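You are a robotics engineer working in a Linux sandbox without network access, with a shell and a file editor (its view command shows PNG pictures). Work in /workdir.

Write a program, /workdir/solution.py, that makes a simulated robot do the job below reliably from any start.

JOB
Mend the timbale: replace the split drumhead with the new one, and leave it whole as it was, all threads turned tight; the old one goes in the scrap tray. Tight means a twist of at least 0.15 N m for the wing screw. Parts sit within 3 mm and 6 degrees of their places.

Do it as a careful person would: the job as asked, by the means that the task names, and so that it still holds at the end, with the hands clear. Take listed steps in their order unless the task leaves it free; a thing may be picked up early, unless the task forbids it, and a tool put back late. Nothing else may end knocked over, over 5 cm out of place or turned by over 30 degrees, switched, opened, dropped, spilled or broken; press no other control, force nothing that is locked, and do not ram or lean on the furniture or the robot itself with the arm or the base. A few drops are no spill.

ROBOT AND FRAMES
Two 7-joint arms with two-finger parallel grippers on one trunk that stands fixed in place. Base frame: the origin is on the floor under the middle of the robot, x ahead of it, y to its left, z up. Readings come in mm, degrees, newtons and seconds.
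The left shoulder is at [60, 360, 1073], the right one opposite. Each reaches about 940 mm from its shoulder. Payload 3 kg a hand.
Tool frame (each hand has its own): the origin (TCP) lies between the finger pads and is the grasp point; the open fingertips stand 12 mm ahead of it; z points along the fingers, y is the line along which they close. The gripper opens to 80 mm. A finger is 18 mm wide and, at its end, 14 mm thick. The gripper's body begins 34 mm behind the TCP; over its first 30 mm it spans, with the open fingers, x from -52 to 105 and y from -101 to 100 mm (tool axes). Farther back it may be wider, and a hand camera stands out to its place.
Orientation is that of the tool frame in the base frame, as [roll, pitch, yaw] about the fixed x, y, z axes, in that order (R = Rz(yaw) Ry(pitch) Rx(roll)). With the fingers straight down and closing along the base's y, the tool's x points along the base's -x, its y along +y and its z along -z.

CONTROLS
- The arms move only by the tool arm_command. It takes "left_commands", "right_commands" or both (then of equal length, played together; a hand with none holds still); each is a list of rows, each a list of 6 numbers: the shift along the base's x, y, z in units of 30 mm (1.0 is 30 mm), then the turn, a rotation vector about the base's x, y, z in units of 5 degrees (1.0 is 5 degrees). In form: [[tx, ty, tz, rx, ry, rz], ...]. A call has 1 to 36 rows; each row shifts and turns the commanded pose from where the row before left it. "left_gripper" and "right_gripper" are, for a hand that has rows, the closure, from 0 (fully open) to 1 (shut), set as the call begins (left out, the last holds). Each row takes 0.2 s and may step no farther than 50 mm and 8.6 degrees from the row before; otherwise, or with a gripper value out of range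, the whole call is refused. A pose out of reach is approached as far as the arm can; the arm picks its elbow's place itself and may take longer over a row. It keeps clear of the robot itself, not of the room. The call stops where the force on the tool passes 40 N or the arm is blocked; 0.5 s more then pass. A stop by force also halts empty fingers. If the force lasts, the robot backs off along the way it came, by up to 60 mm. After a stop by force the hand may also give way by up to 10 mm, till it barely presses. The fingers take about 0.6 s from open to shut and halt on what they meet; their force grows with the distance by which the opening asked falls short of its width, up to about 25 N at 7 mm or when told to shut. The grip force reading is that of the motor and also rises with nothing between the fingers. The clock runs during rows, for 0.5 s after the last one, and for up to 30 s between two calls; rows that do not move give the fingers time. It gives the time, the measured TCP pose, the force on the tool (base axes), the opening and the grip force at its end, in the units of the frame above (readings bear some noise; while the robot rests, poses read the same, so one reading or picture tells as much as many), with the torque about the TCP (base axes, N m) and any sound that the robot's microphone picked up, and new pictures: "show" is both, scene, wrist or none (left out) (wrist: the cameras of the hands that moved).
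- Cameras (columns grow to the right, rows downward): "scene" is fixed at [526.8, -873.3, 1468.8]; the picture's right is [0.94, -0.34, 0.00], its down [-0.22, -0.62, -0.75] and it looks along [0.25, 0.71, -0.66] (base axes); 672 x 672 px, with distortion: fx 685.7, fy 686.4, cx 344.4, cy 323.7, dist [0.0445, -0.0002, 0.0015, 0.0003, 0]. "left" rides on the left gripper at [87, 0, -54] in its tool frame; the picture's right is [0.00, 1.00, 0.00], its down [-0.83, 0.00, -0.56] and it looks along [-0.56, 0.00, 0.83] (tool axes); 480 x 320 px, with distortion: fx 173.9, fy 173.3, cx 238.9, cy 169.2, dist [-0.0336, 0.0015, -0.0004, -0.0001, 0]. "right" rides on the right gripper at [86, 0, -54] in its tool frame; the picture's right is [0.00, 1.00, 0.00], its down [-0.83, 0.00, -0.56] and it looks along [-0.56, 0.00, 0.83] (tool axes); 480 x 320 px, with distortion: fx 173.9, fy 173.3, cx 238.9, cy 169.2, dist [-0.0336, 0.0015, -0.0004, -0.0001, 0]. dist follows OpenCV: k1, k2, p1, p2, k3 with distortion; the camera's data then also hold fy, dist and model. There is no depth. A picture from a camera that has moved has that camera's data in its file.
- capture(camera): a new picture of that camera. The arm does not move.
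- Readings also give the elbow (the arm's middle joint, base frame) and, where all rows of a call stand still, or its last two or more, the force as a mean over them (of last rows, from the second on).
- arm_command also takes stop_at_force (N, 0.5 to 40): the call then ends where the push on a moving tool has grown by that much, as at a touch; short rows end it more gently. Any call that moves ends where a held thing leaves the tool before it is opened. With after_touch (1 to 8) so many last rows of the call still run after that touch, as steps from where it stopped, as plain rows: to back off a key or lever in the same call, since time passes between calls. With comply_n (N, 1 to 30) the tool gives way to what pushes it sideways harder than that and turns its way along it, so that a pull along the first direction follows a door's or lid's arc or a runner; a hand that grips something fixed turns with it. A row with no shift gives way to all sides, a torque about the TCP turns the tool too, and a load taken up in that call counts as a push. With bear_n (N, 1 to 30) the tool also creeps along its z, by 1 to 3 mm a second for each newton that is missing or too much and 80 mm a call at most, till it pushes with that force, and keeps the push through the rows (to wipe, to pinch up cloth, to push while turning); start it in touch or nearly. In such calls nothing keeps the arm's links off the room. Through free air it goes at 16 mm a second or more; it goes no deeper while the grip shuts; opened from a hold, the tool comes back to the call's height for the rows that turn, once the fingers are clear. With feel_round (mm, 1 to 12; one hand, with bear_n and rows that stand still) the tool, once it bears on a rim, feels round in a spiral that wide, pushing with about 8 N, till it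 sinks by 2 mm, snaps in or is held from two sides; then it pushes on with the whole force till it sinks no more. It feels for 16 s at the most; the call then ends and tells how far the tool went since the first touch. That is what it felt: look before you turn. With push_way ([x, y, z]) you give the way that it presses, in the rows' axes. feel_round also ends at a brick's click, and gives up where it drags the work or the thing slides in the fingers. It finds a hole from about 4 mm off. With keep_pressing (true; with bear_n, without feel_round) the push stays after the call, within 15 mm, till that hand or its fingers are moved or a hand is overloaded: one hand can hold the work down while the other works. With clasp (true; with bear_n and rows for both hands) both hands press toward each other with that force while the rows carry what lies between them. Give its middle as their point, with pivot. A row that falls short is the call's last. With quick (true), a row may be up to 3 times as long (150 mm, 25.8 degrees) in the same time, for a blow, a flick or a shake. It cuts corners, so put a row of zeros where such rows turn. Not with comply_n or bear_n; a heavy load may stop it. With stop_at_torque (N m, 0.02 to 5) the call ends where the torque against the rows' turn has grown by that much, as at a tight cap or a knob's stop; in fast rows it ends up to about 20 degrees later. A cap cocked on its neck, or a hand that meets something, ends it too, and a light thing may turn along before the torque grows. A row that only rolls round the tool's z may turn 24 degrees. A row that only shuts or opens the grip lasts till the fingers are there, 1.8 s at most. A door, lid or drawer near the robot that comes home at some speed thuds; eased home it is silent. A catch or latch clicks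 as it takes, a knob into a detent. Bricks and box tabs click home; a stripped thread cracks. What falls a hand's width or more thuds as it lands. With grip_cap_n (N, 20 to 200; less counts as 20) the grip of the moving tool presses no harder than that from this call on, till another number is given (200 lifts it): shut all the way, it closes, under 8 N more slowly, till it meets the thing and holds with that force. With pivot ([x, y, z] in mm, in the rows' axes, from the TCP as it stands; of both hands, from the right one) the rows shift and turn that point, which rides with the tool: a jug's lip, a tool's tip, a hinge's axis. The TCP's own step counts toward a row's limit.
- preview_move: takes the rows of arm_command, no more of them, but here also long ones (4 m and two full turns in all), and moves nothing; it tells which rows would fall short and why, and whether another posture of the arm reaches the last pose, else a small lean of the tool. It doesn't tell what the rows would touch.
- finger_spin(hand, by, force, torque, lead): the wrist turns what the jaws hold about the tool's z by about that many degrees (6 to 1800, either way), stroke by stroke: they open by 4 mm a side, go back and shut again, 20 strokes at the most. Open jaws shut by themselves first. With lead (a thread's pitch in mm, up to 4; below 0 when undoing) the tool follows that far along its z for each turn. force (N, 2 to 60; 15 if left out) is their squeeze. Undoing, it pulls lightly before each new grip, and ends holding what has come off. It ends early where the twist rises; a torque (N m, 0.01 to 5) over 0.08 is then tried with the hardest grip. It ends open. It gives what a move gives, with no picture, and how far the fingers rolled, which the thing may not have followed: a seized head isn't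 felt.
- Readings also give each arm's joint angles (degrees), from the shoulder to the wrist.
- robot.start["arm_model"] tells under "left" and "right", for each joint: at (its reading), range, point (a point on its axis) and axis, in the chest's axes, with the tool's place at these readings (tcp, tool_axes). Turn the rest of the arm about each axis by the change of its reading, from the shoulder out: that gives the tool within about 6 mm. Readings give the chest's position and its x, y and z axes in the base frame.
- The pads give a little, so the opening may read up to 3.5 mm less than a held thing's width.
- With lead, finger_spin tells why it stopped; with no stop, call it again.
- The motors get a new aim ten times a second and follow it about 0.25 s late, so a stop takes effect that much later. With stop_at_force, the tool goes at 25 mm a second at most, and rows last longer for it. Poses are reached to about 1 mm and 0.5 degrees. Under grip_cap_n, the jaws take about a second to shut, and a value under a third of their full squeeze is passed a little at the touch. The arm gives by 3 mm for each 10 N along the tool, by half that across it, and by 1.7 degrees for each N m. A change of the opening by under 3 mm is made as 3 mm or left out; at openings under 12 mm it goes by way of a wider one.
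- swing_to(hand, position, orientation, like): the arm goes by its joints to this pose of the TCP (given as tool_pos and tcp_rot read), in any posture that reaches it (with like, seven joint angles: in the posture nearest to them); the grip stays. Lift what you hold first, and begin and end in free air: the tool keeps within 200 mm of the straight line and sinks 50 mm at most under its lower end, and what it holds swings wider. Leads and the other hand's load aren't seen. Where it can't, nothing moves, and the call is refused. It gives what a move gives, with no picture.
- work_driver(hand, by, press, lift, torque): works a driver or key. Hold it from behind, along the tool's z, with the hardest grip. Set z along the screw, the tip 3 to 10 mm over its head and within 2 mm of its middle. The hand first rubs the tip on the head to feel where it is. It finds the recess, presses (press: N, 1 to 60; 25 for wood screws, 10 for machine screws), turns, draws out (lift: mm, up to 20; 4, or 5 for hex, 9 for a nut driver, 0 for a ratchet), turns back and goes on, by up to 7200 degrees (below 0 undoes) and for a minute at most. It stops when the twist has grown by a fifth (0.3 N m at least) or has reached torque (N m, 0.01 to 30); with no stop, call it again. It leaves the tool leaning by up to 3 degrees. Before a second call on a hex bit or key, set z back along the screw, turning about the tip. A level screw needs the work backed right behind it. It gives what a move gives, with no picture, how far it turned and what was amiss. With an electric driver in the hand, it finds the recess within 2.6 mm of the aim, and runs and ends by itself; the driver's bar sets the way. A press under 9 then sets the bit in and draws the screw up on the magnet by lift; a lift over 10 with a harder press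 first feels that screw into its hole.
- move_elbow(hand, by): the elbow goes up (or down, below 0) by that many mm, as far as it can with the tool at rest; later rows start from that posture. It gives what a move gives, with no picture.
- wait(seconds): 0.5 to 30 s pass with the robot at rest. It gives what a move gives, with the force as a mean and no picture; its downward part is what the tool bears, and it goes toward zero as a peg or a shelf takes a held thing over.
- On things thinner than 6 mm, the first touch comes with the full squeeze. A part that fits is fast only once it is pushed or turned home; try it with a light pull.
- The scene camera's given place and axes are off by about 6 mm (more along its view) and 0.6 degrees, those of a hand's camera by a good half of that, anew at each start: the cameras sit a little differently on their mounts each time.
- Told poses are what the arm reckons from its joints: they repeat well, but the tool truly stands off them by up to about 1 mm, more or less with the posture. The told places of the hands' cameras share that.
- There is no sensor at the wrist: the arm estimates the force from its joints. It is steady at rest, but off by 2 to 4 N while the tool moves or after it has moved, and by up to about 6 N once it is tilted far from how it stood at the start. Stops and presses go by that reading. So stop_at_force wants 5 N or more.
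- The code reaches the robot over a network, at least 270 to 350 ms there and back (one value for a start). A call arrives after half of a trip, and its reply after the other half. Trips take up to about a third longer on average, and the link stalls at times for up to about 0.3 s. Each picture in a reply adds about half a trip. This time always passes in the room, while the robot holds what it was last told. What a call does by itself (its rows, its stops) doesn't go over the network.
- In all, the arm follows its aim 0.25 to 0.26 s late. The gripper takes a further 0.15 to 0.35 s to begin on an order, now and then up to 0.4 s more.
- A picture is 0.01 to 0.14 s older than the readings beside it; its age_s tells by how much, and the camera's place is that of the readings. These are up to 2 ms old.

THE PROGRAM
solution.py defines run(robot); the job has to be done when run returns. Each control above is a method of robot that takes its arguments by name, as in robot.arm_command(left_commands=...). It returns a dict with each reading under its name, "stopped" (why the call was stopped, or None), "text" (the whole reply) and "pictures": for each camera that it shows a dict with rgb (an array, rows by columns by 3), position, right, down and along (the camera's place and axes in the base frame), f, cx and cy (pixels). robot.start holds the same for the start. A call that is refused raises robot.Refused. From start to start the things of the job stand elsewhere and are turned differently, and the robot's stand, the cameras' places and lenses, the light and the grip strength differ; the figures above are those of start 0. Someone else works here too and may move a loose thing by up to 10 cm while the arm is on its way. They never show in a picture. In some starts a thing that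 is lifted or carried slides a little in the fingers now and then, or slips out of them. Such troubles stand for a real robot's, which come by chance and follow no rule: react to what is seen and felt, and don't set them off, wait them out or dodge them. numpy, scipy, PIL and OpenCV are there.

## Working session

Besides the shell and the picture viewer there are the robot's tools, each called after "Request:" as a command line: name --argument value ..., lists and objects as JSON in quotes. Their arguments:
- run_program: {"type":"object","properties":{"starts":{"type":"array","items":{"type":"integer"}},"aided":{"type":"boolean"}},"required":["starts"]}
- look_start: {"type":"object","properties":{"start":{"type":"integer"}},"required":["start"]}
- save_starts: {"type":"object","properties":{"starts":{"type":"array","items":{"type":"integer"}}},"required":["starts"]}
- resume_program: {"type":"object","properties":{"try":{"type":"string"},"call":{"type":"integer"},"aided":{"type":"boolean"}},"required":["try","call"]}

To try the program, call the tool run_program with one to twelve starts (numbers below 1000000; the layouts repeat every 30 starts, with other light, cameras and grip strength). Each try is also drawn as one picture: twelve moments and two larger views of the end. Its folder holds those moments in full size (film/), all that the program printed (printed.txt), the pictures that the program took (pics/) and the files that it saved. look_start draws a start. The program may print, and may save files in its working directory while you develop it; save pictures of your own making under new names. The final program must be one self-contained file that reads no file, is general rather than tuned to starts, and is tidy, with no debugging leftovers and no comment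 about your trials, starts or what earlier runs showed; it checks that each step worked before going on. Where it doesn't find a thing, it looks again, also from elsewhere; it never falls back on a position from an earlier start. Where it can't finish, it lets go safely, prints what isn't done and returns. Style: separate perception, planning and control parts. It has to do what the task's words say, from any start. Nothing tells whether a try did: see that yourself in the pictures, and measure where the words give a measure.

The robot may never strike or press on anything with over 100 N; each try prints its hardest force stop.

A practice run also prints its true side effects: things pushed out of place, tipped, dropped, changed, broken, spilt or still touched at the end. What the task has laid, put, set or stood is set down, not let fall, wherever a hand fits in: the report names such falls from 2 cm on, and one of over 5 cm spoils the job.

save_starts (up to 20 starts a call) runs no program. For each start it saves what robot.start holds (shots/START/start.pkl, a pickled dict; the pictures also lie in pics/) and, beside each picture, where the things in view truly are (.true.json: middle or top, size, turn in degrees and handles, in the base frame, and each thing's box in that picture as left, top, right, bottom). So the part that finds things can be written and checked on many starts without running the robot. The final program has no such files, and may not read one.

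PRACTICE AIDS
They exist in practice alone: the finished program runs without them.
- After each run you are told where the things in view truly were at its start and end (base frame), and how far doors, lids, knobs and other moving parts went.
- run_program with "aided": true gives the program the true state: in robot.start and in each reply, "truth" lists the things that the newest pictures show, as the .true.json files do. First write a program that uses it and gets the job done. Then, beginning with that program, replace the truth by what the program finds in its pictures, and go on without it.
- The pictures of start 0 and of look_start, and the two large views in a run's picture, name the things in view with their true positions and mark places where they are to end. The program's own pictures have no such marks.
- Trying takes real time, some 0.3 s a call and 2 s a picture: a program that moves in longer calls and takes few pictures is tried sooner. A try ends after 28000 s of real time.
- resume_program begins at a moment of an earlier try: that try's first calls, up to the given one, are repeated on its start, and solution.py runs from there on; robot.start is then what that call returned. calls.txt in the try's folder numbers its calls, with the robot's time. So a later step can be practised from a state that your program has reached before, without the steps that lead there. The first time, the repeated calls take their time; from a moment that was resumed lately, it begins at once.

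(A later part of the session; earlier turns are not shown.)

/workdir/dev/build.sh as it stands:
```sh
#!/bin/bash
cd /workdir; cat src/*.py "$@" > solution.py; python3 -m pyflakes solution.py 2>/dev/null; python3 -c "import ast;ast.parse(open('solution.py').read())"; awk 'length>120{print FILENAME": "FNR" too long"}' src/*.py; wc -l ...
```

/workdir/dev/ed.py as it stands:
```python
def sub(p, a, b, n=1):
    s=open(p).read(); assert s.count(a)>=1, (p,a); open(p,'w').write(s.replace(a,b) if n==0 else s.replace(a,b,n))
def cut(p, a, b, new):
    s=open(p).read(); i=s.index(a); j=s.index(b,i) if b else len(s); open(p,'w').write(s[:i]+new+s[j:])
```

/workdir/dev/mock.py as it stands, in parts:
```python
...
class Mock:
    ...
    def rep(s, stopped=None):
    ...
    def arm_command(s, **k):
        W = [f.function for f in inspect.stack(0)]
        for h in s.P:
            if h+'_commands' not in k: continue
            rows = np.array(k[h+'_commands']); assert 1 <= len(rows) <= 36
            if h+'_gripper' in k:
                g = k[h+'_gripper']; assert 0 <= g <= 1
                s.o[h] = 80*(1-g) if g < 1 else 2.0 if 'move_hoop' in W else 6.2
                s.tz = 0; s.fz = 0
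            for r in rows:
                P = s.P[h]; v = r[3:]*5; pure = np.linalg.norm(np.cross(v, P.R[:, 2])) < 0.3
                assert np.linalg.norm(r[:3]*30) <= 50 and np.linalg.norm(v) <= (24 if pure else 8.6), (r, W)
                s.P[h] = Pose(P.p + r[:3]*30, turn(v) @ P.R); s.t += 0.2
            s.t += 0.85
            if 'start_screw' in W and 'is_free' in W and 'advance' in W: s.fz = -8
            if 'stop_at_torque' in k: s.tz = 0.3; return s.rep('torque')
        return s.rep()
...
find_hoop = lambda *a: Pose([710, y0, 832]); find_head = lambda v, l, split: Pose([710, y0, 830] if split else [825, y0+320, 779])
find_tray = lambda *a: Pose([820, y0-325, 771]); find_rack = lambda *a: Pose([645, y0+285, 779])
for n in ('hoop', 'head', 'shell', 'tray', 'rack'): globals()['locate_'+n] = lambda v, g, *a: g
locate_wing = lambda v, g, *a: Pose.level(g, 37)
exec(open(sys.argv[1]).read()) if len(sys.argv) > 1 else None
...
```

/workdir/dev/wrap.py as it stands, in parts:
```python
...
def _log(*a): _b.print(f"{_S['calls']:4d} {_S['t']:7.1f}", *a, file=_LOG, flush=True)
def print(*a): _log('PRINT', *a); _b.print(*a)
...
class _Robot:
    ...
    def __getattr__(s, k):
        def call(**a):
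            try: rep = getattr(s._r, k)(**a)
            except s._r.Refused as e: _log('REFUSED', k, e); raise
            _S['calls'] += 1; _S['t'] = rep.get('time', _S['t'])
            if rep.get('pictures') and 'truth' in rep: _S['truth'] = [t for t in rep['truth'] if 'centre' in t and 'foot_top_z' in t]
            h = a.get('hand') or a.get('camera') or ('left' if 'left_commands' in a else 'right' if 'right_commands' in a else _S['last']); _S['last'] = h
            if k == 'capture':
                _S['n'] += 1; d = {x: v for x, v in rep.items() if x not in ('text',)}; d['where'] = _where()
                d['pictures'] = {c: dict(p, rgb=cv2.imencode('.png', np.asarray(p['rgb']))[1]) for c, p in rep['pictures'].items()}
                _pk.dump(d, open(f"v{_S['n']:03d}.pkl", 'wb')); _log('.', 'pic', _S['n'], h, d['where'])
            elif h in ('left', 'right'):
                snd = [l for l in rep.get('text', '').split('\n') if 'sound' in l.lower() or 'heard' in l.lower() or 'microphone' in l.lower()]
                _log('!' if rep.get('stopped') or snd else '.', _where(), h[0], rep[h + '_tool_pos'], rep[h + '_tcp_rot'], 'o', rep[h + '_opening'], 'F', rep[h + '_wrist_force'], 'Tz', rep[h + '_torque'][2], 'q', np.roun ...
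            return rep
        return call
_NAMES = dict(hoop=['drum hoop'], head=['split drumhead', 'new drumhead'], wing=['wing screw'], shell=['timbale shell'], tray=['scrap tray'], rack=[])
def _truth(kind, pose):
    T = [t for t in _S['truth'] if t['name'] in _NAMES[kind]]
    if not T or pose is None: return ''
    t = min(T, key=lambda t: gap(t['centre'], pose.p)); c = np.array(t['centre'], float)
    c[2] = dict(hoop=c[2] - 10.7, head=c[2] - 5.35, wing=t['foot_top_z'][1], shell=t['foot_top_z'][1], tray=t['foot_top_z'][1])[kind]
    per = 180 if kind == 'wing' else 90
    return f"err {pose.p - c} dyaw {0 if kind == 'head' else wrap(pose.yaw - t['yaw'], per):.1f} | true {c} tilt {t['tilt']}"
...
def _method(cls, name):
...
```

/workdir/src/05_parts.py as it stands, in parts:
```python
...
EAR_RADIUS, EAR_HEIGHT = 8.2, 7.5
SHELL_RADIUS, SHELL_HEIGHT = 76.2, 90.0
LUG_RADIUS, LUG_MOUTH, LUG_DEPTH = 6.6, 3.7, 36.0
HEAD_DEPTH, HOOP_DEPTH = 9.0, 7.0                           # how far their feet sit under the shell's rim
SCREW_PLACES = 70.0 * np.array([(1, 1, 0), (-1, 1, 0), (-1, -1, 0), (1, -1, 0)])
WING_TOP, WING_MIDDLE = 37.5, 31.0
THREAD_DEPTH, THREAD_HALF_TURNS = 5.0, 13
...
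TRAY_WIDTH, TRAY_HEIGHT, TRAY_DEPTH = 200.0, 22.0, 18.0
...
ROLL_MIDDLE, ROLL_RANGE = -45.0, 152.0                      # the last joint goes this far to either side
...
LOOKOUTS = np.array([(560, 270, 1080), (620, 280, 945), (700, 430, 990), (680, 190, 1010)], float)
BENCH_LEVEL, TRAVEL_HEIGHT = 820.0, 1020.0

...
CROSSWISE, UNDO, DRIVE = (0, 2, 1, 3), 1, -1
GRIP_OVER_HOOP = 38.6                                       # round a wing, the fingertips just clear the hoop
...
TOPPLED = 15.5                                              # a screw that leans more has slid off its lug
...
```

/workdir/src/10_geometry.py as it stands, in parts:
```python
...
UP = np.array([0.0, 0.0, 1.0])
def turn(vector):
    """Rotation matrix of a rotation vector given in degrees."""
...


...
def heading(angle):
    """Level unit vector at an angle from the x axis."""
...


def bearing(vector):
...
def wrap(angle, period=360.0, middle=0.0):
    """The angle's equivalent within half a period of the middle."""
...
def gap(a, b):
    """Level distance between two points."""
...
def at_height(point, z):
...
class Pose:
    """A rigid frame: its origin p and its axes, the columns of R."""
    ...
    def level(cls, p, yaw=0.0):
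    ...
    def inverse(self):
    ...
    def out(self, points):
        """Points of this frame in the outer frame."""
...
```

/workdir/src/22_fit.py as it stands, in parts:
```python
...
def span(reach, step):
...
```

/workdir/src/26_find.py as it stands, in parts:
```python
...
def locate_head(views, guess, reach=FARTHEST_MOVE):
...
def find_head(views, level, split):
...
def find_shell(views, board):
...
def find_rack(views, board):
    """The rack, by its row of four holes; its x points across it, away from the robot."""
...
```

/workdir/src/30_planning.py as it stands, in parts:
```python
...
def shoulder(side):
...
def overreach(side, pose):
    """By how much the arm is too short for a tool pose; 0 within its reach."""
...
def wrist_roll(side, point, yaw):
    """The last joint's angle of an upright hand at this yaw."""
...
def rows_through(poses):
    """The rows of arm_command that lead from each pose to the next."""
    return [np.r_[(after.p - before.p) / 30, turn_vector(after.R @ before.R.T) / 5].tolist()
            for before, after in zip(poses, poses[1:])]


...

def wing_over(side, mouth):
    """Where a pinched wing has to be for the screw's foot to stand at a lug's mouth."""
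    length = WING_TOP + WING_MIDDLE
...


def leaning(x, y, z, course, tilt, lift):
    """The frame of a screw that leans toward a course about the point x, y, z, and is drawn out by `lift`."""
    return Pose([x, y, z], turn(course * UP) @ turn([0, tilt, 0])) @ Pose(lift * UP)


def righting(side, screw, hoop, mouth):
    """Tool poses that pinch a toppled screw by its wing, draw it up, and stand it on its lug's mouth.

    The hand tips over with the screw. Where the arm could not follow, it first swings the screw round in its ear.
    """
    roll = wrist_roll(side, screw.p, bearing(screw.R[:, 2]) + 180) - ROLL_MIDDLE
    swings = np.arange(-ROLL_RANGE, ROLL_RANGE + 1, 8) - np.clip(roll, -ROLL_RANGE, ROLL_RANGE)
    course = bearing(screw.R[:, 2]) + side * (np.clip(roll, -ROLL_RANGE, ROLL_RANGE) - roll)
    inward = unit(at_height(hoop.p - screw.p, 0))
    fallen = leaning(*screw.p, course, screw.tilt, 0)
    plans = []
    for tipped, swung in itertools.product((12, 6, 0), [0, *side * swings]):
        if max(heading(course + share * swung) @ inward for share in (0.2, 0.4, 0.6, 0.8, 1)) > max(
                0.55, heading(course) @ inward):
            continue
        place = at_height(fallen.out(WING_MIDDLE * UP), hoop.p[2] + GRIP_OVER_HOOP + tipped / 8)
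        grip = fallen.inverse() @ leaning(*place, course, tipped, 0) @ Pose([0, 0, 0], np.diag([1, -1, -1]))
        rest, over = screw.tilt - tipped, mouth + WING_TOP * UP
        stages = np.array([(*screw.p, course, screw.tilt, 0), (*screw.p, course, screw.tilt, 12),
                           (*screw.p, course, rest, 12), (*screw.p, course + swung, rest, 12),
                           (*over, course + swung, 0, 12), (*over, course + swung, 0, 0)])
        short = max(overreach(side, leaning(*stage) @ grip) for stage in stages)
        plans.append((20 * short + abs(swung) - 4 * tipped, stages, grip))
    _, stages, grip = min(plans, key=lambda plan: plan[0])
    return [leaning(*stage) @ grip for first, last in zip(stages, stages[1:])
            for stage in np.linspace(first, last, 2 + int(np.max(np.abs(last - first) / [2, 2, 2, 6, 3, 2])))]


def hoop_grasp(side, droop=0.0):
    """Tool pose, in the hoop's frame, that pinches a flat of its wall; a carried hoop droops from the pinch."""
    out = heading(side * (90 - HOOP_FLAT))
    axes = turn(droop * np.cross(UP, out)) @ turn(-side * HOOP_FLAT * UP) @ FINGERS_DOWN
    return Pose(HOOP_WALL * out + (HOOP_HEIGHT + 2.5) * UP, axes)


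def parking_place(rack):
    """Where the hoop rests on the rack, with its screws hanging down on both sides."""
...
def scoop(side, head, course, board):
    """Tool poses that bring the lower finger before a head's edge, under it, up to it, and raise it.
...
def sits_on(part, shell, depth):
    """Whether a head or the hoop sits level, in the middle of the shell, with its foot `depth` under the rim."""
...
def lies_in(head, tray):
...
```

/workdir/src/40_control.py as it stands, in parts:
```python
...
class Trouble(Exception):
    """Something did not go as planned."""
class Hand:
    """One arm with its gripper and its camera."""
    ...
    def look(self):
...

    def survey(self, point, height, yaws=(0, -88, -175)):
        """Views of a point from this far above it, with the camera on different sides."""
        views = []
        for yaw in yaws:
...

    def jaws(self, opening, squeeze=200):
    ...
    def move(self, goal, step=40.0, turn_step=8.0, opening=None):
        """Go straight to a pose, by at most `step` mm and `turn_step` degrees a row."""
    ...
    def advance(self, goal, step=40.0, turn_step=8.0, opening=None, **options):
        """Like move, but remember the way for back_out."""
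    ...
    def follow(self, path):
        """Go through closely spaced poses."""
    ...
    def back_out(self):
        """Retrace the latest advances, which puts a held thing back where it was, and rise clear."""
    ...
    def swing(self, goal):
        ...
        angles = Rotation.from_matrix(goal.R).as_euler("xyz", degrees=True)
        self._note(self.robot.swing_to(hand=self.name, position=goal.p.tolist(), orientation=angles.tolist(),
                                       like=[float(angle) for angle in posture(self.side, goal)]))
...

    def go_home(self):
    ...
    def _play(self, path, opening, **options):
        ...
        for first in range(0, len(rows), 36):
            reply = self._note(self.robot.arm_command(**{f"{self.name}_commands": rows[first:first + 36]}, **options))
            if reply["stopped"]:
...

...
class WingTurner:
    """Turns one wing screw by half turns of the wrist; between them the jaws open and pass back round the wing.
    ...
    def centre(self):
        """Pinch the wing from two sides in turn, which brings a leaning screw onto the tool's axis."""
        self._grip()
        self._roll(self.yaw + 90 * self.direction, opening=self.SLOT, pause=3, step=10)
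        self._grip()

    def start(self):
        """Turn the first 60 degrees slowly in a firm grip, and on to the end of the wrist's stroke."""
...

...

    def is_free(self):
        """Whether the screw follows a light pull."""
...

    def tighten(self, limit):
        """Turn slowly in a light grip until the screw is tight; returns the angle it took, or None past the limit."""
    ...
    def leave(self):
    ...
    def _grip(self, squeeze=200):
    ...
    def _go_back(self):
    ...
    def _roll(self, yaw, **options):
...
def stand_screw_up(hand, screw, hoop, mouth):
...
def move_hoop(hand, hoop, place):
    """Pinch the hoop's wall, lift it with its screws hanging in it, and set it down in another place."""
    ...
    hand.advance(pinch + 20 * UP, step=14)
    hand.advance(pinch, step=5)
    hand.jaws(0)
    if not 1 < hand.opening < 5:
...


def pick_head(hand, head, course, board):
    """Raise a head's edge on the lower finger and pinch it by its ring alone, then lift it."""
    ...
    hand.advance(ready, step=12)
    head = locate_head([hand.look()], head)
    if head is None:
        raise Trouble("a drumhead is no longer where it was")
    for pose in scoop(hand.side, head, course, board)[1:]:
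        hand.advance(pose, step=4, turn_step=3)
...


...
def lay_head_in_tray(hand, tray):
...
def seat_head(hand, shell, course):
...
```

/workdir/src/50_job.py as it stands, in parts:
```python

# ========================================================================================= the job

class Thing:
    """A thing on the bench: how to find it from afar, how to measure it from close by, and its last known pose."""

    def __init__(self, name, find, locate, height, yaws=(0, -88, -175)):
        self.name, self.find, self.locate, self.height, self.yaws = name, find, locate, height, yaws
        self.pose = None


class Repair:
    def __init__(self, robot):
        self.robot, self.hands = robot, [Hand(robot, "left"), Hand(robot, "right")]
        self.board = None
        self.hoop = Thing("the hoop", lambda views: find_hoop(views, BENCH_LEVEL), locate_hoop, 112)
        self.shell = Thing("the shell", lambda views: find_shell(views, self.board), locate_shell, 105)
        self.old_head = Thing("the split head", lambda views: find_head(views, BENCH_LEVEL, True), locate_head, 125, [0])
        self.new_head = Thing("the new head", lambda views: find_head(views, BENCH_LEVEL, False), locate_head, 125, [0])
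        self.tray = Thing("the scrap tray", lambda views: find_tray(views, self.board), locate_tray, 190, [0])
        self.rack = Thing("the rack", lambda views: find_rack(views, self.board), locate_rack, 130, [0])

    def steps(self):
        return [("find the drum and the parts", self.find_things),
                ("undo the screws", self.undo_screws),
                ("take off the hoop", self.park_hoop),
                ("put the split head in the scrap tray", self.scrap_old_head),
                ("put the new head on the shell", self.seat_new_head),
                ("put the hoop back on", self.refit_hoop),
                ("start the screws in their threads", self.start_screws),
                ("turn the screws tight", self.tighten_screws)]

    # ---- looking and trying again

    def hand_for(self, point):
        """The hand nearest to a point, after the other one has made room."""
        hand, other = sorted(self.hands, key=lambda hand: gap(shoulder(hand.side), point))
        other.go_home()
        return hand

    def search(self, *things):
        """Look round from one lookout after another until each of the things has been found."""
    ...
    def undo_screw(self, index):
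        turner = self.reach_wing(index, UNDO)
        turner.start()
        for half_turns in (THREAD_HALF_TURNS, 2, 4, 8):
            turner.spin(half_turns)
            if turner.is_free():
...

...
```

```bash
cd /workdir && python3 - <<'E'
exec(open('/workdir/dev/ed.py').read())
p='src/40_control.py'
sub(p,"""    head = locate_head([hand.look()], head)
    if head is None:
        raise Trouble("a drumhead is no longer where it was")
    for pose in scoop(hand.side, head, course, board)[1:]:""","""    seen = locate_head([hand.look()], head, reach=15)
    if seen is None or gap(seen.p, head.p) > 8:
        raise Trouble("a drumhead is no longer where it was")
    for pose in scoop(hand.side, seen, course, board)[1:]:""")
sub(p,"    hand.advance(pinch, step=5)\n","    hand.advance(pinch, step=5, stop_at_force=15)\n")
sub(p,"def survey(self, point, height, yaws=(0, -88, -175)):","def survey(self, point, height, yaws):")
open('src/50_job.py','w').write('''

# ========================================================================================= the job

class Thing:
    """A thing on the bench: how to find it from afar, how to measure it from close by, and its last known pose."""

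    def __init__(self, name, find, locate, height, yaws=(0,)):
        self.name, self.find, self.locate, self.height, self.yaws = name, find, locate, height, yaws
        self.pose = None


class Repair:
    """The steps of the job. Each one checks its result, and can be begun again after trouble."""

    def __init__(self, robot):
        self.hands = [Hand(robot, "left"), Hand(robot, "right")]
        self.board = None
        self.hoop = Thing("the hoop", lambda views: find_hoop(views, BENCH_LEVEL), locate_hoop, 112, ROUND_VIEW)
        self.shell = Thing("the shell", lambda views: find_shell(views, self.board), locate_shell, 105, ROUND_VIEW)
        self.old_head = Thing("the split head", lambda views: find_head(views, BENCH_LEVEL, True), locate_head, 125)
        self.new_head = Thing("the new head", lambda views: find_head(views, BENCH_LEVEL, False), locate_head, 125)
        self.tray = Thing("the scrap tray", lambda views: find_tray(views, self.board), locate_tray, 190)
        self.rack = Thing("the rack", lambda views: find_rack(views, self.board), locate_rack, 130)
        self.to_undo, self.to_start = list(CROSSWISE), list(CROSSWISE)
        self.misses = [0] * len(SCREW_PLACES)

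    def steps(self):
        return [("find the drum and the parts", self.find_things),
                ("undo the screws", self.undo_screws),
                ("take off the hoop", self.park_hoop),
                ("put the split head in the scrap tray", self.scrap_old_head),
                ("put the new head on the shell", self.seat_new_head),
                ("put the hoop back on", self.refit_hoop),
                ("start the screws in their threads", self.start_screws),
                ("turn the screws tight", self.tighten_screws)]

    # ---- looking

    def hand_for(self, point):
        """The hand nearest to a point, after the other one has made room."""
        hand, other = sorted(self.hands, key=lambda hand: gap(shoulder(hand.side), point))
        other.go_home()
        return hand

    def search(self, *things):
        """Look round from one lookout after another until each of the things has been found."""
        for thing in things:
            thing.pose = None
        for lookout in LOOKOUTS:
            views = []
            for hand in self.hands:
                hand.go_home()
                views += hand.survey(lookout * [1, hand.side, 1], 0, [0])
            for thing in things:
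                thing.pose = thing.pose or thing.find(views)
            if all(thing.pose for thing in things):
                return
        raise Trouble(" and ".join(thing.name for thing in things if not thing.pose) + " cannot be seen")

    def measure(self, thing, hand=None):
        """A thing's pose from right above it; if it is not near its last known place, it is searched for."""
        for _ in range(4):
            if thing.pose is None:
                self.search(thing)
            known = thing.pose
            viewer = self.hand_for(shoulder(hand.side) if hand else known.p)
            if viewer.pose.tilt > 45:
                viewer.go_home()
            thing.pose = thing.locate(viewer.survey(known.p, thing.height, thing.yaws), known)
            if thing.pose and np.linalg.norm(thing.pose.p - known.p) < 20:
                return thing.pose
        raise Trouble(f"{thing.name} cannot be made out")

    def ear(self, index):
        return self.hoop.pose.out(SCREW_PLACES[index] + EAR_HEIGHT * UP)

    def look_at_screw(self, index, hand, most_tilt):
        """A screw's pose from close by; if it is not seen as expected, the hoop is measured anew."""
        for yaws in CLOSE_VIEWS:
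            screw = locate_screw(hand.survey(self.ear(index), 74, yaws), self.ear(index))
            if screw and screw.tilt < most_tilt:
                return screw
            self.measure(self.hoop, hand)
        raise Trouble("a wing screw cannot be made out")

    def take_wing(self, index, direction):
        """Put the nearer hand round the wing of an upright screw."""
        hand = self.hand_for(self.ear(index))
        screw = self.look_at_screw(index, hand, most_tilt=1)
        return WingTurner(hand, screw.out(WING_MIDDLE * UP), screw.yaw, self.hoop.pose, direction)

    # ---- the steps

    def find_things(self):
        self.search(self.hoop)
        self.board = self.measure(self.hoop).p[2] + HOOP_DEPTH - SHELL_HEIGHT
        self.search(self.new_head, self.tray, self.rack)

    def undo_screws(self):
        while self.to_undo:
            turner = self.take_wing(self.to_undo[0], UNDO)
            turner.start()
            if not any(turner.spin(count) or turner.is_free() for count in (THREAD_HALF_TURNS, 2, 4, 8)):
                raise Trouble("a screw does not come out of its thread")
            self.to_undo.pop(0)
            turner.leave()

    def park_hoop(self):
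        hand = self.hand_for(self.rack.pose.p)
        place = parking_place(self.measure(self.rack, hand))
        hoop = self.measure(self.hoop, hand)
        self.shell.pose = self.shell.pose or shell_under(hoop, self.board)
        self.old_head.pose = self.shell.pose - HEAD_DEPTH * UP
        move_hoop(hand, hoop, place)
        self.hoop.pose = place
        if gap(self.measure(self.hoop, hand).p, place.p) > 20:
            raise Trouble("the hoop is not on the rack")

    def scrap_old_head(self):
        hand = self.hand_for(self.tray.pose.p)
        tray = self.measure(self.tray, hand)
        pick_head(hand, self.measure(self.old_head, hand), -hand.side * 88, self.board)
        lay_head_in_tray(hand, tray)
        self.old_head.pose = Pose(tray.p - TRAY_DEPTH * UP)
        if not lies_in(self.measure(self.old_head, hand), tray):
            raise Trouble("the split head does not lie in the tray")

    def seat_new_head(self):
        hand = self.hand_for(self.rack.pose.p)
        shell = self.measure(self.shell, hand)
        pick_head(hand, self.measure(self.new_head, hand), self.rack.pose.yaw - hand.side * 79, self.board)
        seat_head(hand, shell, self.rack.pose.yaw - hand.side * 110)
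        self.new_head.pose = shell - HEAD_DEPTH * UP
        if not sits_on(self.measure(self.new_head, hand), self.measure(self.shell, hand), HEAD_DEPTH):
            raise Trouble("the new head does not sit level on the shell")

    def refit_hoop(self):
        hand = self.hand_for(self.rack.pose.p)
        place = self.measure(self.shell, hand) - HOOP_DEPTH * UP
        move_hoop(hand, self.measure(self.hoop, hand), place)
        self.hoop.pose = place
        if not sits_on(self.measure(self.hoop, hand), self.shell.pose, HOOP_DEPTH):
            raise Trouble("the hoop does not sit level on the head")

    def start_screws(self):
        """A screw that has missed its lug is helped into it, and then waits for its next turn."""
        while self.to_start:
            index = self.to_start[0]
            if self.misses[index] > 12:
                raise Trouble("a screw does not take its thread")
            self.start_screw(index)
            if index in self.to_start:
                self.misses[index] += 1
                self.to_start.append(self.to_start.pop(0))

    def start_screw(self, index):
        hand = self.hand_for(self.ear(index))
        hoop = self.measure(self.hoop, hand)
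        self.shell.pose = shell_under(hoop, self.board)
        mouth = lug_mouth(self.measure(self.shell, hand), self.ear(index), self.misses[index])
        screw = self.look_at_screw(index, hand, most_tilt=60)
        wing = screw.out(WING_MIDDLE * UP)
        if screw.tilt > TOPPLED:
            stand_screw_up(hand, screw, hoop, mouth)
        elif gap(wing, mouth) > 2.8:
            WingTurner(hand, wing_over(hand.side, mouth), screw.yaw, hoop, DRIVE).centre()
        else:
            turner = WingTurner(hand, wing, screw.yaw, hoop, DRIVE)
            turner.spin(3)
            if not turner.is_free():
                self.to_start.remove(index)
                turner.spin(THREAD_HALF_TURNS - 7)
            turner.leave()

    def tighten_screws(self):
        """Go round crosswise, a turn at a time, until every screw is found tight already."""
        for _ in range(10):
            angles = []
            for index in CROSSWISE:
                turner = self.take_wing(index, DRIVE)
                angles.append(turner.tighten(limit=450))
                turner.leave()
            if all(angle is not None and angle < 35 for angle in angles):
                return
        raise Trouble("not all of the screws get tight")


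def insist(robot, hands, step, tries=4):
    """Do a step; after trouble, back out and begin it again."""
    for remaining in reversed(range(tries)):
        try:
            return step()
        except (Trouble, robot.Refused):
            for hand in hands:
                hand.back_out()
            if not remaining:
                raise


def run(robot):
    repair = Repair(robot)
    steps = repair.steps()
    for number, (_, step) in enumerate(steps):
        try:
            insist(robot, repair.hands, step)
        except (Trouble, robot.Refused) as trouble:
            print(f"Stopped because {trouble}. Not done: " + "; ".join(name for name, _ in steps[number:]) + ".")
            break
    else:
        print("The timbale is mended.")
    for hand in repair.hands:
        with contextlib.suppress(Trouble, robot.Refused):
            hand.go_home()
''')
sub('src/05_parts.py',"BENCH_LEVEL, TRAVEL","ROUND_VIEW, CLOSE_VIEWS = (0, -88, -175), ((60, -40, -135), (20, -90, -175), (60, 0, -60, -120))\nBENCH_LEVEL, TRAVEL")
sub('src/30_planning.py',"def wing_over(",'''def shell_under(hoop, board):
    return Pose.level(at_height(hoop.p, board + SHELL_HEIGHT), hoop.yaw)


def lug_mouth(shell, ear, misses):
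    """Where to stand a screw: on the lug under its ear, and after some misses a little beside it, by turns."""
    mouth = min(shell.out(SCREW_PLACES - LUG_DEPTH * UP), key=lambda point: gap(point, ear))
    return mouth + (1.3 * heading(137 * misses) if misses > 2 else 0)


def wing_over(''')
p='src/40_control.py'
sub(p,'''step=10)
        self._grip()
''','''step=10)
        self._grip()
        self.leave()
''')
cut(p,"    def start(self):","    def is_free(",'''    def break_loose(self):
        """Turn the first 60 degrees slowly in a firm grip."""
        self._grip()
        self._roll(self.yaw + 60 * self.direction, step=6)

    def spin(self, half_turns):
        """Turn to the end of the wrist's stroke, and on by so many half turns."""
        if abs(self.end - self.yaw) > 10:
            self._roll(self.end, opening=self.SLOT, pause=4)
        for _ in range(half_turns):
            self._go_back()
            self._roll(self.end, opening=self.SLOT, pause=4)

''')
p='src/50_job.py'
sub(p,"""            turner.start()
            if not any(turner.spin(count) or turner.is_free() for count in (THREAD_HALF_TURNS, 2, 4, 8)):
                raise Trouble""","""            turner.break_loose()
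            for half_turns in (THREAD_HALF_TURNS, 2, 4, 8):
                turner.spin(half_turns)
                if turner.is_free():
                    break
            else:
                raise Trouble""")
sub(p,"turner.spin(3)\n","turner.spin(2)\n")
# dev wrapper
p='dev/wrap.py'
sub(p,"wing=['wing screw']","screw=['wing screw']")
sub(p,"wing=t['foot_top_z'][1]","screw=c[2]")
sub(p,"kind == 'wing'","kind == 'screw'")
sub(p,"""| true {c} tilt {t['tilt']}\"""","""| true {c} tilt {t['tilt']} top {t['foot_top_z'][1]}\"""")
sub(p,"_method(Hand, 'let_go'); _method(WingTurner, 'tighten')","_method(Hand, 'load'); _method(WingTurner, 'tighten'); _method(WingTurner, 'is_free')")
sub(p,"            if k == 'capture':","""            if k == 'swing_to': _S[h] = np.array(a['position'])
            if k == 'arm_command' and h in _S: _S[h] = _S[h] + 30 * np.sum(a[h + '_commands'], 0)[:3]
            if k == 'capture':""")
sub(p,"(rep.get('stopped') or '')[:90], *snd)","(rep.get('stopped') or '')[:90], *snd, 'DR', _S.get(h, 0) - np.array(rep[h + '_tool_pos']))")
sub('dev/mock.py',"locate_wing = lambda v, g, *a: Pose.level(g, 37)","locate_screw = lambda v, g, *a: Pose.level(g, 37)")
sub('dev/mock.py',"locate_'+n] = lambda v, g, *a: g","locate_'+n] = lambda v, g, *a, **k: g")
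sub('dev/mock.py',"'is_free' in W and 'advance' in W: s.fz = -8","'is_free' in W and 'advance' in W: s.fz = -8")
E
cat > dev/x1.py <<'E'

# ---------------- experiment: knock screws out of their lugs, and help them back
import random as _r
def _disturb(R, index, tilt):
    hand = R.hand_for(R.ear(index)); hoop = R.hoop.pose
    screw = R.look_at_screw(index, hand, 60)
    if screw.tilt > 1: return
    inward = bearing(hoop.p - screw.p)
    for _ in range(200):
        course = inward + _r.uniform(50, 310); flip = _r.choice([0, 180]); pre = _r.choice([0, tilt])
        grip = Pose(32 * UP, turn([0, -pre, 0]) @ turn(flip * UP) @ np.diag([1, -1, -1]))
        f = lambda t, l: leaning(*screw.p, course, t, l) @ grip
        if overreach(hand.side, f(0, 10)) + overreach(hand.side, f(tilt, 10)) < 3 and abs(wrist_roll(hand.side, screw.p, f(0, 0).yaw + 180) + 45) < 130 and abs(wrap(course - screw.yaw, 180)) < 55: break
    _log('DISTURB', index, 'tilt', tilt, 'from inward', round(course - inward))
    hand.move(f(0, 0) + 40 * UP, opening=44); hand.move(f(0, 0), step=8); hand.jaws(0)
    hand.follow([f(0, l) for l in (3, 6, 9)] + [f(t, 9) for t in np.linspace(0, tilt, 7)] + [f(tilt, l) for l in (7, 5, 3, 2)])
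    hand.jaws(44); hand.move(hand.pose + 45 * UP, step=12)
def _fix(R, index):
    for n in range(6):
        hand = R.hand_for(R.ear(index)); hoop = R.measure(R.hoop, hand); R.shell.pose = shell_under(hoop, R.board)
        mouth = lug_mouth(R.measure(R.shell, hand), R.ear(index), n); screw = R.look_at_screw(index, hand, 60); wing = screw.out(WING_MIDDLE * UP)
        t = min([t for t in _S['truth'] if t['name'] == 'wing screw'], key=lambda t: gap(t['centre'], screw.p))
        act = 'right' if screw.tilt > TOPPLED else 'centre' if gap(wing, mouth) > 2.8 else 'ok'
        _log('FIX', index, n, act, 'seen %.0f gap %.1f' % (screw.tilt, gap(wing, mouth)), 'true', t['tilt'], t['foot_top_z'][1], 'lean-in %.0f' % wrap(bearing(wing - mouth) - bearing(hoop.p - mouth)), 'drum', hoop.p[:2], round(hoop.yaw))
        if act == 'ok': return
        if act == 'right': stand_screw_up(hand, screw, hoop, mouth)
        else: WingTurner(hand, wing_over(hand.side, mouth), screw.yaw, hoop, DRIVE).centre()
def _experiment(robot):
    R = Repair(robot); R.search(R.hoop); R.board = R.measure(R.hoop).p[2] + HOOP_DEPTH - SHELL_HEIGHT
    _r.seed(int(abs(robot.start['left_tool_pos'][0]) * 10)); which = [_r.choice([0, 3]), _r.choice([1, 2])]
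    R.to_undo = list(which); R.undo_screws()
    for cycle in range(3):
        for index in which:
            try: _disturb(R, index, [18, 7, 18][cycle]); _fix(R, index)
            except (Trouble, robot.Refused):
                for h in R.hands: h.back_out()
    R.to_start = list(which); insist(robot, R.hands, R.start_screws); insist(robot, R.hands, R.tighten_screws)
    for h in R.hands: h.go_home()
_run = _experiment
E
cat > /tmp/m1.py <<'E'
import random
_seq=[]
def locate_screw(v,g,*a):
    W=[f.function for f in inspect.stack(0)]
    if 'start_screw' in W and random.random()<0.6: return leaning(*g,random.uniform(0,360),random.choice([12,44]),0)
    return Pose.level(g,37)
E
python3 dev/mock.py /tmp/m1.py; python3 - <<'E'
exec(open('/workdir/dev/off.py').read())
for y0 in (-130,70,-30):
  hoop=Pose([712,y0,832])
  for i in range(4):
    ear=hoop.out(SCREW_PLACES[i]+7.5*UP); side=1 if ear[1]>=0 else -1; out=[]
    for c in range(50,311,37):
        s=leaning(*ear,bearing(hoop.p-ear)+c,44,0); P=righting(side,s,hoop,at_height(ear,803))
        rows=np.array(rows_through(P)); assert np.linalg.norm(rows[:,3:],axis=1).max()*5<8.5
        out.append(f"{max(overreach(side,p) for p in P):.0f}/{P[0].tilt:.0f}/{wrap(P[-1].yaw-P[0].yaw):.0f}")
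    print(y0,i,side,*out)
E
```

```text
The timbale is mended.
656 1408.4000000001158
-130 0 -1 0/12/21 0/0/0 8/0/0 13/0/0 12/0/0 0/6/0 0/12/-25 0/12/-62
-130 1 -1 0/12/0 0/12/0 0/12/0 0/12/0 0/12/0 0/12/0 0/12/0 0/12/0
-130 2 -1 0/12/0 0/12/0 0/12/0 0/12/0 0/12/0 0/12/0 0/12/0 0/12/0
-130 3 -1 0/12/76 0/12/39 0/12/0 0/12/0 0/12/0 0/6/0 0/6/0 0/12/0
70 0 1 0/12/0 0/0/0 0/0/0 0/6/0 0/12/0 0/12/-14 0/12/-51 0/12/-88
70 1 1 0/12/0 0/12/0 0/12/0 0/12/0 0/12/0 0/12/0 0/12/0 0/12/0
70 2 1 0/12/0 0/12/-21 0/12/14 0/12/0 0/12/0 0/12/0 0/12/0 0/12/0
70 3 1 12/12/67 12/12/30 16/0/0 37/0/0 38/0/0 32/0/0 17/0/0 10/12/-24
-30 0 1 0/0/0 19/0/0 20/0/0 10/0/0 0/12/0 0/12/-37 0/12/-74 0/12/-111
-30 1 1 0/12/0 0/12/0 0/12/0 0/12/0 0/12/0 0/12/0 0/12/0 0/12/0
-30 2 -1 0/12/0 0/12/0 0/12/0 0/12/0 0/12/0 0/12/0 0/12/0 0/12/0
-30 3 -1 0/12/100 0/12/63 0/12/26 0/12/0 0/0/0 0/0/0 0/0/0 0/12/0
```

```bash
cd /workdir && python3 - <<'E'
from PIL import Image
import glob
F=sorted(glob.glob('runs/019_start9/film/*.png'))+sorted(glob.glob('runs/019_start3/film/*.png'))
print([f[-12:] for f in F], Image.open(F[0]).size)
pick=[F[2],F[3],F[4],F[14],F[15],F[17]]
W=Image.new('RGB',(1260,840))
for i,f in enumerate(pick): W.paste(Image.open(f).convert('RGB').crop((60,0,480,420)),(i%3*420,i//3*420))
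W.save('/tmp/a.png')
E
```

```text
['lm/00_0s.png', 'm/01_30s.png', 'm/02_70s.png', 'm/03_96s.png', '/04_124s.png', '/05_181s.png', '/06_231s.png', '/07_321s.png', '/08_400s.png', '/09_498s.png', '/10_685s.png', '/11_761s.png', 'lm/00_0s.png', 'm/01_55s.png', '/02_112s.png', '/03_187s.png', '/04_298s.png', '/05_466s.png', '/06_644s.png', '/07_837s.png', '08_1032s.png', '09_1274s.png', '10_1572s.png', '11_1892s.png'] (640, 400)
```

View /tmp/a.png

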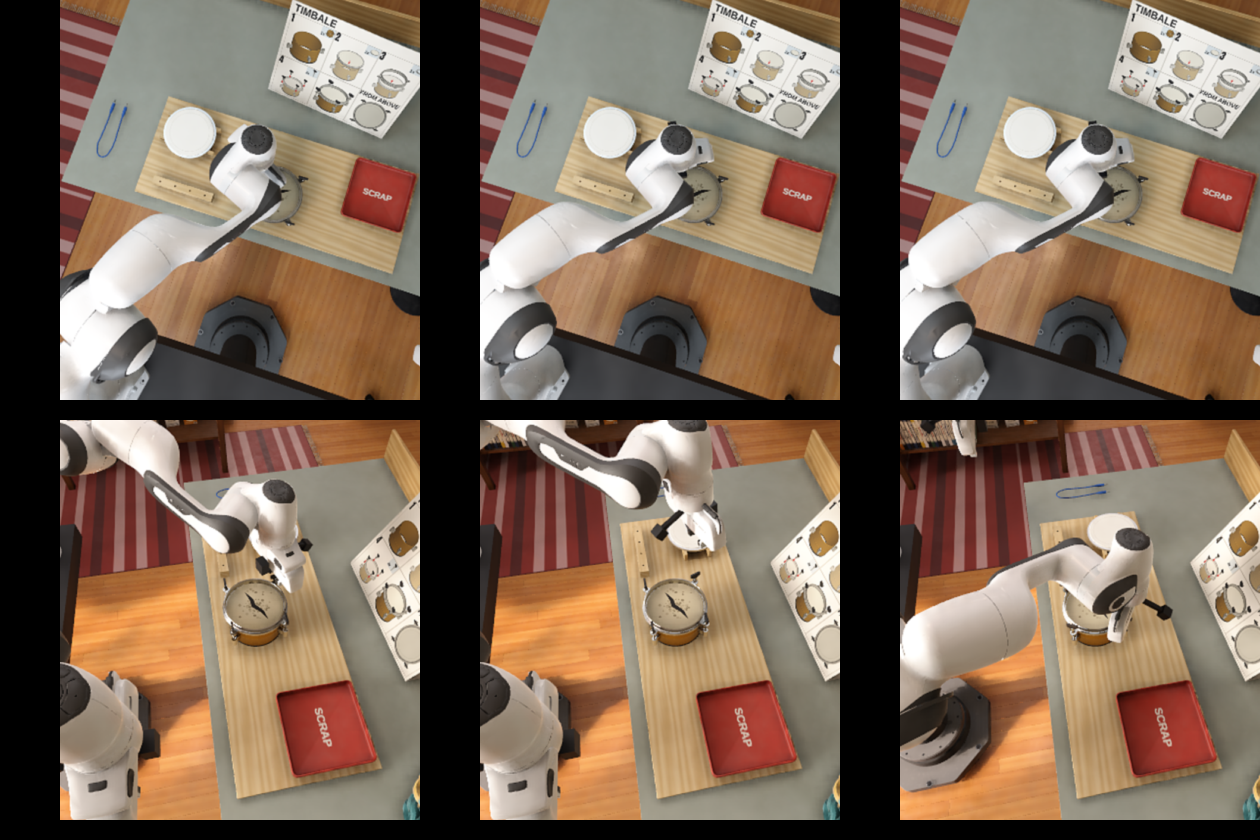

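```bash
cd /workdir && python3 - <<'E'
exec(open('/workdir/dev/ed.py').read())
p='src/30_planning.py'
cut(p,"def leaning(","def hoop_grasp",'''def leaning(x, y, z, course, tilt, lift):
    """The frame of a screw that leans toward a course about the point x, y, z, and is drawn out by `lift`."""
    return Pose([x, y, z], turn(course * UP) @ turn([0, tilt, 0])) @ Pose(lift * UP)


def righting_stages(screw, course, tipped, swung, mouth):
    """A toppled screw's way onto its lug, as arguments for `leaning`; the nearer to upright, the higher it is drawn."""
    rest = screw.tilt - max(tipped, 0)
    ways = [(course, screw.tilt), (course, rest), (course + swung, rest), (course + swung, min(rest, 20))]
    return np.array([(*screw.p, course, screw.tilt, 0)]
                    + [(*screw.p, way, tilt, np.interp(tilt, [20, 40], [12, 2])) for way, tilt in ways]
                    + [(*mouth + WING_TOP * UP, course + swung, 0, lift) for lift in (12, 0)])


def righting(side, screw, hoop, mouth):
    """Tool poses that pinch a toppled screw by its wing, draw it up, and stand it on its lug's mouth.

    The hand begins tipped toward the screw's lean and tips back with the screw. Where the arm could not follow,
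    it first swings the screw round in its ear, though not against the hoop's wall.
    """
    roll = wrist_roll(side, screw.p, bearing(screw.R[:, 2]) + 180) - ROLL_MIDDLE
    usable = np.clip(roll, -ROLL_RANGE, ROLL_RANGE)
    course, inward = bearing(screw.R[:, 2]) + side * (usable - roll), bearing(hoop.p - screw.p)
    room = min(55, abs(wrap(course - inward)))
    swings = [swung for swung in [0, *side * (span(ROLL_RANGE, 8) - usable)]
              if np.abs(wrap(np.linspace(course, course + swung) - inward)).min() >= room]
    fallen = leaning(*screw.p, course, screw.tilt, 0)
    plans = []
    for tipped, swung in itertools.product((12, 6, 0, -4, -8), swings):
        place = at_height(fallen.out((WING_MIDDLE - 3) * UP), hoop.p[2] + GRIP_OVER_HOOP + abs(tipped) / 8)
        grip = fallen.inverse() @ leaning(*place, course, tipped, 0) @ Pose([0, 0, 0], np.diag([1, -1, -1]))
        stages = righting_stages(screw, course, tipped, swung, mouth)
        short = max(overreach(side, leaning(*stage) @ grip) for stage in stages)
        plans.append((10 * short + abs(swung) - 4 * tipped, stages, grip))
    _, stages, grip = min(plans, key=lambda plan: plan[0])
    return [leaning(*stage) @ grip for first, last in zip(stages, stages[1:])
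            for stage in np.linspace(first, last, 1 + math.ceil(np.max(np.abs(last - first) / [2, 2, 2, 6, 3, 2])))]


''')
E
python3 dev/mock.py /tmp/m1.py; python3 - <<'E'
exec(open('/workdir/dev/off.py').read())
for y0,I in ((-130,[0]),(70,[0,3]),(-30,[0])):
  hoop=Pose([712,y0,832])
  for i in I:
    ear=hoop.out(SCREW_PLACES[i]+7.5*UP); side=1 if ear[1]>=0 else -1; out=[]
    for c in range(50,311,26):
        s=leaning(*ear,bearing(hoop.p-ear)+c,44,0); P=righting(side,s,hoop,at_height(ear,803))
        rows=np.array(rows_through(P)); assert np.linalg.norm(rows[:,3:],axis=1).max()*5<8.5
        out.append(f"{max(overreach(side,p) for p in P):.0f}/{P[-1].tilt:.0f}/{wrap(P[-1].yaw-P[0].yaw):.0f}/{len(P)}")
    print(y0,i,side,*out)
E
dev/build.sh dev/wrap.py dev/x1.py
```

```text
The timbale is mended.
711 1495.950000000124
-130 0 -1 0/32/21/32 0/32/0/28 0/44/0/28 1/44/0/28 0/48/0/28 0/48/0/28 0/38/0/28 0/38/0/28 0/32/-11/30 0/32/-37/35 0/32/-63/39
70 0 1 0/32/0/28 0/38/0/28 0/38/0/28 0/38/0/28 0/38/0/28 0/32/0/28 0/32/0/28 0/32/-11/30 0/32/-37/35 0/32/-63/39 0/32/-89/43
70 3 1 10/32/67/40 10/32/41/36 10/32/15/31 6/52/0/28 1/52/0/28 1/52/0/28 1/52/0/28 2/52/0/28 4/52/0/28 12/38/0/28 11/32/-25/33
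-30 0 1 0/44/0/28 0/48/0/28 0/48/0/28 0/48/0/28 0/48/0/28 0/44/0/28 0/32/-8/30 0/32/-34/34 0/32/-60/38 0/32/-86/43 0/32/-112/47
1462 solution.py
```

Request:
run_program --starts '[9,1,0,3,5,21]' --aided true

```text
start 9: the program ran to its end; ended at 1913 s after 772 calls; force stops 0; side effects: none; picture: runs/020_start9/film.png
truly, at the start (base frame, mm): new drumhead middle [825.0, 390.0, 784.0], turned -90.0 degrees; drum hoop middle [710.0, 70.0, 843.0], turned -90.0 degrees; wing screw middle [780.0, 0.0, 834.0], turned -90.0 degrees; wing screw middle [780.0, 140.0, 834.0], turned -90.0 degrees; wing screw middle [640.0, 140.0, 835.0], turned -90.0 degrees; wing screw middle [640.0, 0.0, 835.0], turned -90.0 degrees; split drumhead middle [710.0, 70.0, 836.0], turned -90.0 degrees; scrap tray top [820.0, -255.0, 753.0], turned -90.0 degrees; scrap tray middle [820.0, -255.0, 760.0], turned -90.0 degrees; timbale shell middle [710.0, 70.0, 794.0], turned -90.0 degrees; drum board middle [760.0, 70.0, 759.0], turned -90.0 degrees; orange synth lead middle [735.0, -515.0, 742.0]
truly, at the end (base frame, mm): new drumhead middle [825.0, 390.0, 784.0], turned -90.0 degrees; drum hoop middle [704.0, 80.0, 843.0], turned -96.0 degrees; wing screw middle [767.0, 2.0, 834.0], turned 56.0 degrees; wing screw middle [782.0, 141.0, 834.0], turned -96.0 degrees; wing screw middle [643.0, 156.0, 835.0], turned 82.0 degrees; wing screw middle [628.0, 17.0, 835.0], turned -96.0 degrees; split drumhead middle [705.0, 80.0, 836.0], turned -96.0 degrees; scrap tray top [820.0, -255.0, 753.0], turned -90.0 degrees; orange synth lead middle [735.0, -515.0, 742.0]

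start 1: the program ran to its end; ended at 1508 s after 619 calls; force stops 0; side effects: none; picture: runs/020_start1/film.png
truly, at the start (base frame, mm): new drumhead middle [825.0, 240.0, 784.0], turned -90.0 degrees; drum hoop middle [710.0, -80.0, 843.0], turned -90.0 degrees; wing screw middle [780.0, -150.0, 834.0], turned -90.0 degrees; wing screw middle [780.0, -10.0, 834.0], turned -90.0 degrees; wing screw middle [640.0, -10.0, 835.0], turned -90.0 degrees; wing screw middle [640.0, -150.0, 835.0], turned -90.0 degrees; split drumhead middle [710.0, -80.0, 836.0], turned -90.0 degrees; scrap tray top [820.0, -405.0, 753.0], turned -90.0 degrees; timbale shell middle [710.0, -80.0, 794.0], turned -90.0 degrees; scrap tray middle [820.0, -405.0, 760.0], turned -90.0 degrees; drum board middle [760.0, -80.0, 759.0], turned -90.0 degrees; blue synth lead middle [736.0, 505.0, 742.0]
truly, at the end (base frame, mm): new drumhead middle [825.0, 239.0, 784.0], turned -90.0 degrees; drum hoop middle [694.0, -48.0, 843.0], turned -87.0 degrees; wing screw middle [768.0, -114.0, 834.0], turned -87.0 degrees; wing screw middle [760.0, 26.0, 834.0], turned 161.0 degrees; wing screw middle [620.0, 18.0, 835.0], turned 166.0 degrees; wing screw middle [628.0, -122.0, 835.0], turned -87.0 degrees; split drumhead middle [694.0, -48.0, 835.0], turned -87.0 degrees; scrap tray top [820.0, -406.0, 753.0], turned -90.0 degrees; blue synth lead middle [736.0, 505.0, 742.0]

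start 0: the program ran to its end; ended at 2428 s after 982 calls; force stops 0; side effects: none; picture: runs/020_start0/film.png
truly, at the start (base frame, mm): new drumhead middle [825.0, 190.0, 784.0], turned -90.0 degrees; drum hoop middle [710.0, -130.0, 843.0], turned -90.0 degrees; wing screw middle [780.0, -200.0, 834.0], turned -90.0 degrees; wing screw middle [780.0, -60.0, 834.0], turned -90.0 degrees; wing screw middle [640.0, -60.0, 835.0], turned -90.0 degrees; wing screw middle [640.0, -200.0, 835.0], turned -90.0 degrees; split drumhead middle [710.0, -130.0, 836.0], turned -90.0 degrees; scrap tray top [820.0, -455.0, 753.0], turned -90.0 degrees; timbale shell middle [710.0, -130.0, 794.0], turned -90.0 degrees
truly, at the end (base frame, mm): new drumhead middle [825.0, 190.0, 784.0], turned -90.0 degrees; drum hoop middle [711.0, -138.0, 843.0], turned -86.0 degrees; wing screw middle [785.0, -203.0, 834.0], turned 94.0 degrees; wing screw middle [777.0, -63.0, 834.0], turned -87.0 degrees; wing screw middle [637.0, -72.0, 835.0], turned -87.0 degrees; wing screw middle [645.0, -212.0, 835.0], turned 45.0 degrees; split drumhead middle [710.0, -137.0, 836.0], turned -87.0 degrees; scrap tray top [820.0, -455.0, 753.0], turned -90.0 degrees; blue synth lead middle [736.0, 455.0, 742.0]

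start 3: the program ran to its end; ended at 1747 s after 722 calls; force stops 0; side effects: none; picture: runs/020_start3/film.png
truly, at the start (base frame, mm): new drumhead middle [825.0, 290.0, 784.0], turned -90.0 degrees; drum hoop middle [710.0, -30.0, 843.0], turned -90.0 degrees; wing screw middle [780.0, -100.0, 834.0], turned -90.0 degrees; wing screw middle [780.0, 40.0, 834.0], turned -90.0 degrees; wing screw middle [640.0, 40.0, 835.0], turned -90.0 degrees; wing screw middle [640.0, -100.0, 835.0], turned -90.0 degrees; split drumhead middle [710.0, -30.0, 836.0], turned -90.0 degrees; scrap tray top [820.0, -355.0, 753.0], turned -90.0 degrees; timbale shell middle [710.0, -30.0, 794.0], turned -90.0 degrees; scrap tray middle [820.0, -355.0, 760.0], turned -90.0 degrees; drum board middle [760.0, -30.0, 759.0], turned -90.0 degrees; orange synth lead middle [736.0, -615.0, 742.0]; orange synth plug middle [838.0, -594.0, 745.0], turned -46.0 degrees
truly, at the end (base frame, mm): new drumhead middle [825.0, 290.0, 784.0], turned -90.0 degrees; drum hoop middle [711.0, -46.0, 843.0], turned -86.0 degrees; wing screw middle [786.0, -112.0, 834.0], turned 42.0 degrees; wing screw middle [776.0, 28.0, 834.0], turned -86.0 degrees; wing screw middle [636.0, 18.0, 835.0], turned -86.0 degrees; wing screw middle [646.0, -121.0, 835.0], turned 160.0 degrees; split drumhead middle [711.0, -47.0, 836.0], turned -86.0 degrees; scrap tray top [820.0, -355.0, 753.0], turned -90.0 degrees; blue synth lead middle [736.0, 555.0, 742.0]

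start 5: the program ran to its end; ended at 1352 s after 517 calls; force stops 1, the hardest at 40 N; side effects: none; picture: runs/020_start5/film.png
truly, at the start (base frame, mm): new drumhead middle [825.0, 340.0, 784.0], turned -90.0 degrees; drum hoop middle [710.0, 20.0, 843.0], turned -90.0 degrees; wing screw middle [780.0, -50.0, 834.0], turned -90.0 degrees; wing screw middle [780.0, 90.0, 834.0], turned -90.0 degrees; wing screw middle [640.0, 90.0, 835.0], turned -90.0 degrees; wing screw middle [640.0, -50.0, 835.0], turned -90.0 degrees; split drumhead middle [710.0, 20.0, 836.0], turned -90.0 degrees; scrap tray top [820.0, -305.0, 753.0], turned -90.0 degrees; timbale shell middle [710.0, 20.0, 794.0], turned -90.0 degrees; scrap tray middle [820.0, -305.0, 760.0], turned -90.0 degrees; drum board middle [760.0, 20.0, 759.0], turned -90.0 degrees
truly, at the end (base frame, mm): new drumhead middle [825.0, 340.0, 784.0], turned -90.0 degrees; drum hoop middle [695.0, -25.0, 843.0], turned -62.0 degrees; wing screw middle [951.0, -48.0, 754.0], turned -179.0 degrees; wing screw middle [723.0, 70.0, 834.0], turned -61.0 degrees; wing screw middle [600.0, 3.0, 835.0], turned -61.0 degrees; wing screw middle [668.0, -120.0, 840.0], turned 137.0 degrees; split drumhead middle [695.0, -25.0, 836.0], turned -62.0 degrees; scrap tray top [820.0, -305.0, 753.0], turned -90.0 degrees; timbale shell middle [695.0, -25.0, 794.0], turned -61.0 degrees; drum board middle [760.0, 20.0, 759.0], turned -90.0 degrees; scrap tray middle [820.0, -305.0, 760.0], turned -90.0 degrees
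CRASH 1337, in insist
    return step()
  File "solution.py", line 1296, in start_screws
    self.start_screw(index)
    ~~~~~~~~~~~~~~~~^^^^^^^
  File "solution.py", line 1306, in start_screw
    screw = self.look_at_screw(index, hand, most_tilt=60)
  File "solution.py", line 1225, in look_at_screw
    raise Trouble("a wing screw cannot be made out")
<run_path>.Trouble: a wing screw cannot be made out

start 21: the program ran to its end; ended at 2132 s after 869 calls; force stops 0; side effects: none; picture: runs/020_start21/film.png
truly, at the start (base frame, mm): new drumhead middle [825.0, 290.0, 784.0], turned -90.0 degrees; drum hoop middle [710.0, -30.0, 843.0], turned -90.0 degrees; wing screw middle [780.0, -100.0, 834.0], turned -90.0 degrees; wing screw middle [780.0, 40.0, 834.0], turned -90.0 degrees; wing screw middle [640.0, 40.0, 835.0], turned -90.0 degrees; wing screw middle [640.0, -100.0, 835.0], turned -90.0 degrees; split drumhead middle [710.0, -30.0, 836.0], turned -90.0 degrees; scrap tray top [820.0, -355.0, 753.0], turned -90.0 degrees; scrap tray middle [820.0, -355.0, 760.0], turned -90.0 degrees; timbale shell middle [710.0, -30.0, 794.0], turned -90.0 degrees; orange synth lead middle [735.0, -615.0, 742.0]; drum board middle [760.0, -30.0, 759.0], turned -90.0 degrees
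truly, at the end (base frame, mm): new drumhead middle [825.0, 290.0, 784.0], turned -90.0 degrees; drum hoop middle [702.0, -33.0, 843.0], turned -89.0 degrees; wing screw middle [773.0, -103.0, 834.0], turned 112.0 degrees; wing screw middle [770.0, 37.0, 834.0], turned -89.0 degrees; wing screw middle [630.0, 35.0, 835.0], turned -89.0 degrees; wing screw middle [633.0, -105.0, 835.0], turned 37.0 degrees; split drumhead middle [702.0, -34.0, 836.0], turned -89.0 degrees; scrap tray top [820.0, -355.0, 753.0], turned -90.0 degrees; blue synth lead middle [736.0, 555.0, 742.0]
```

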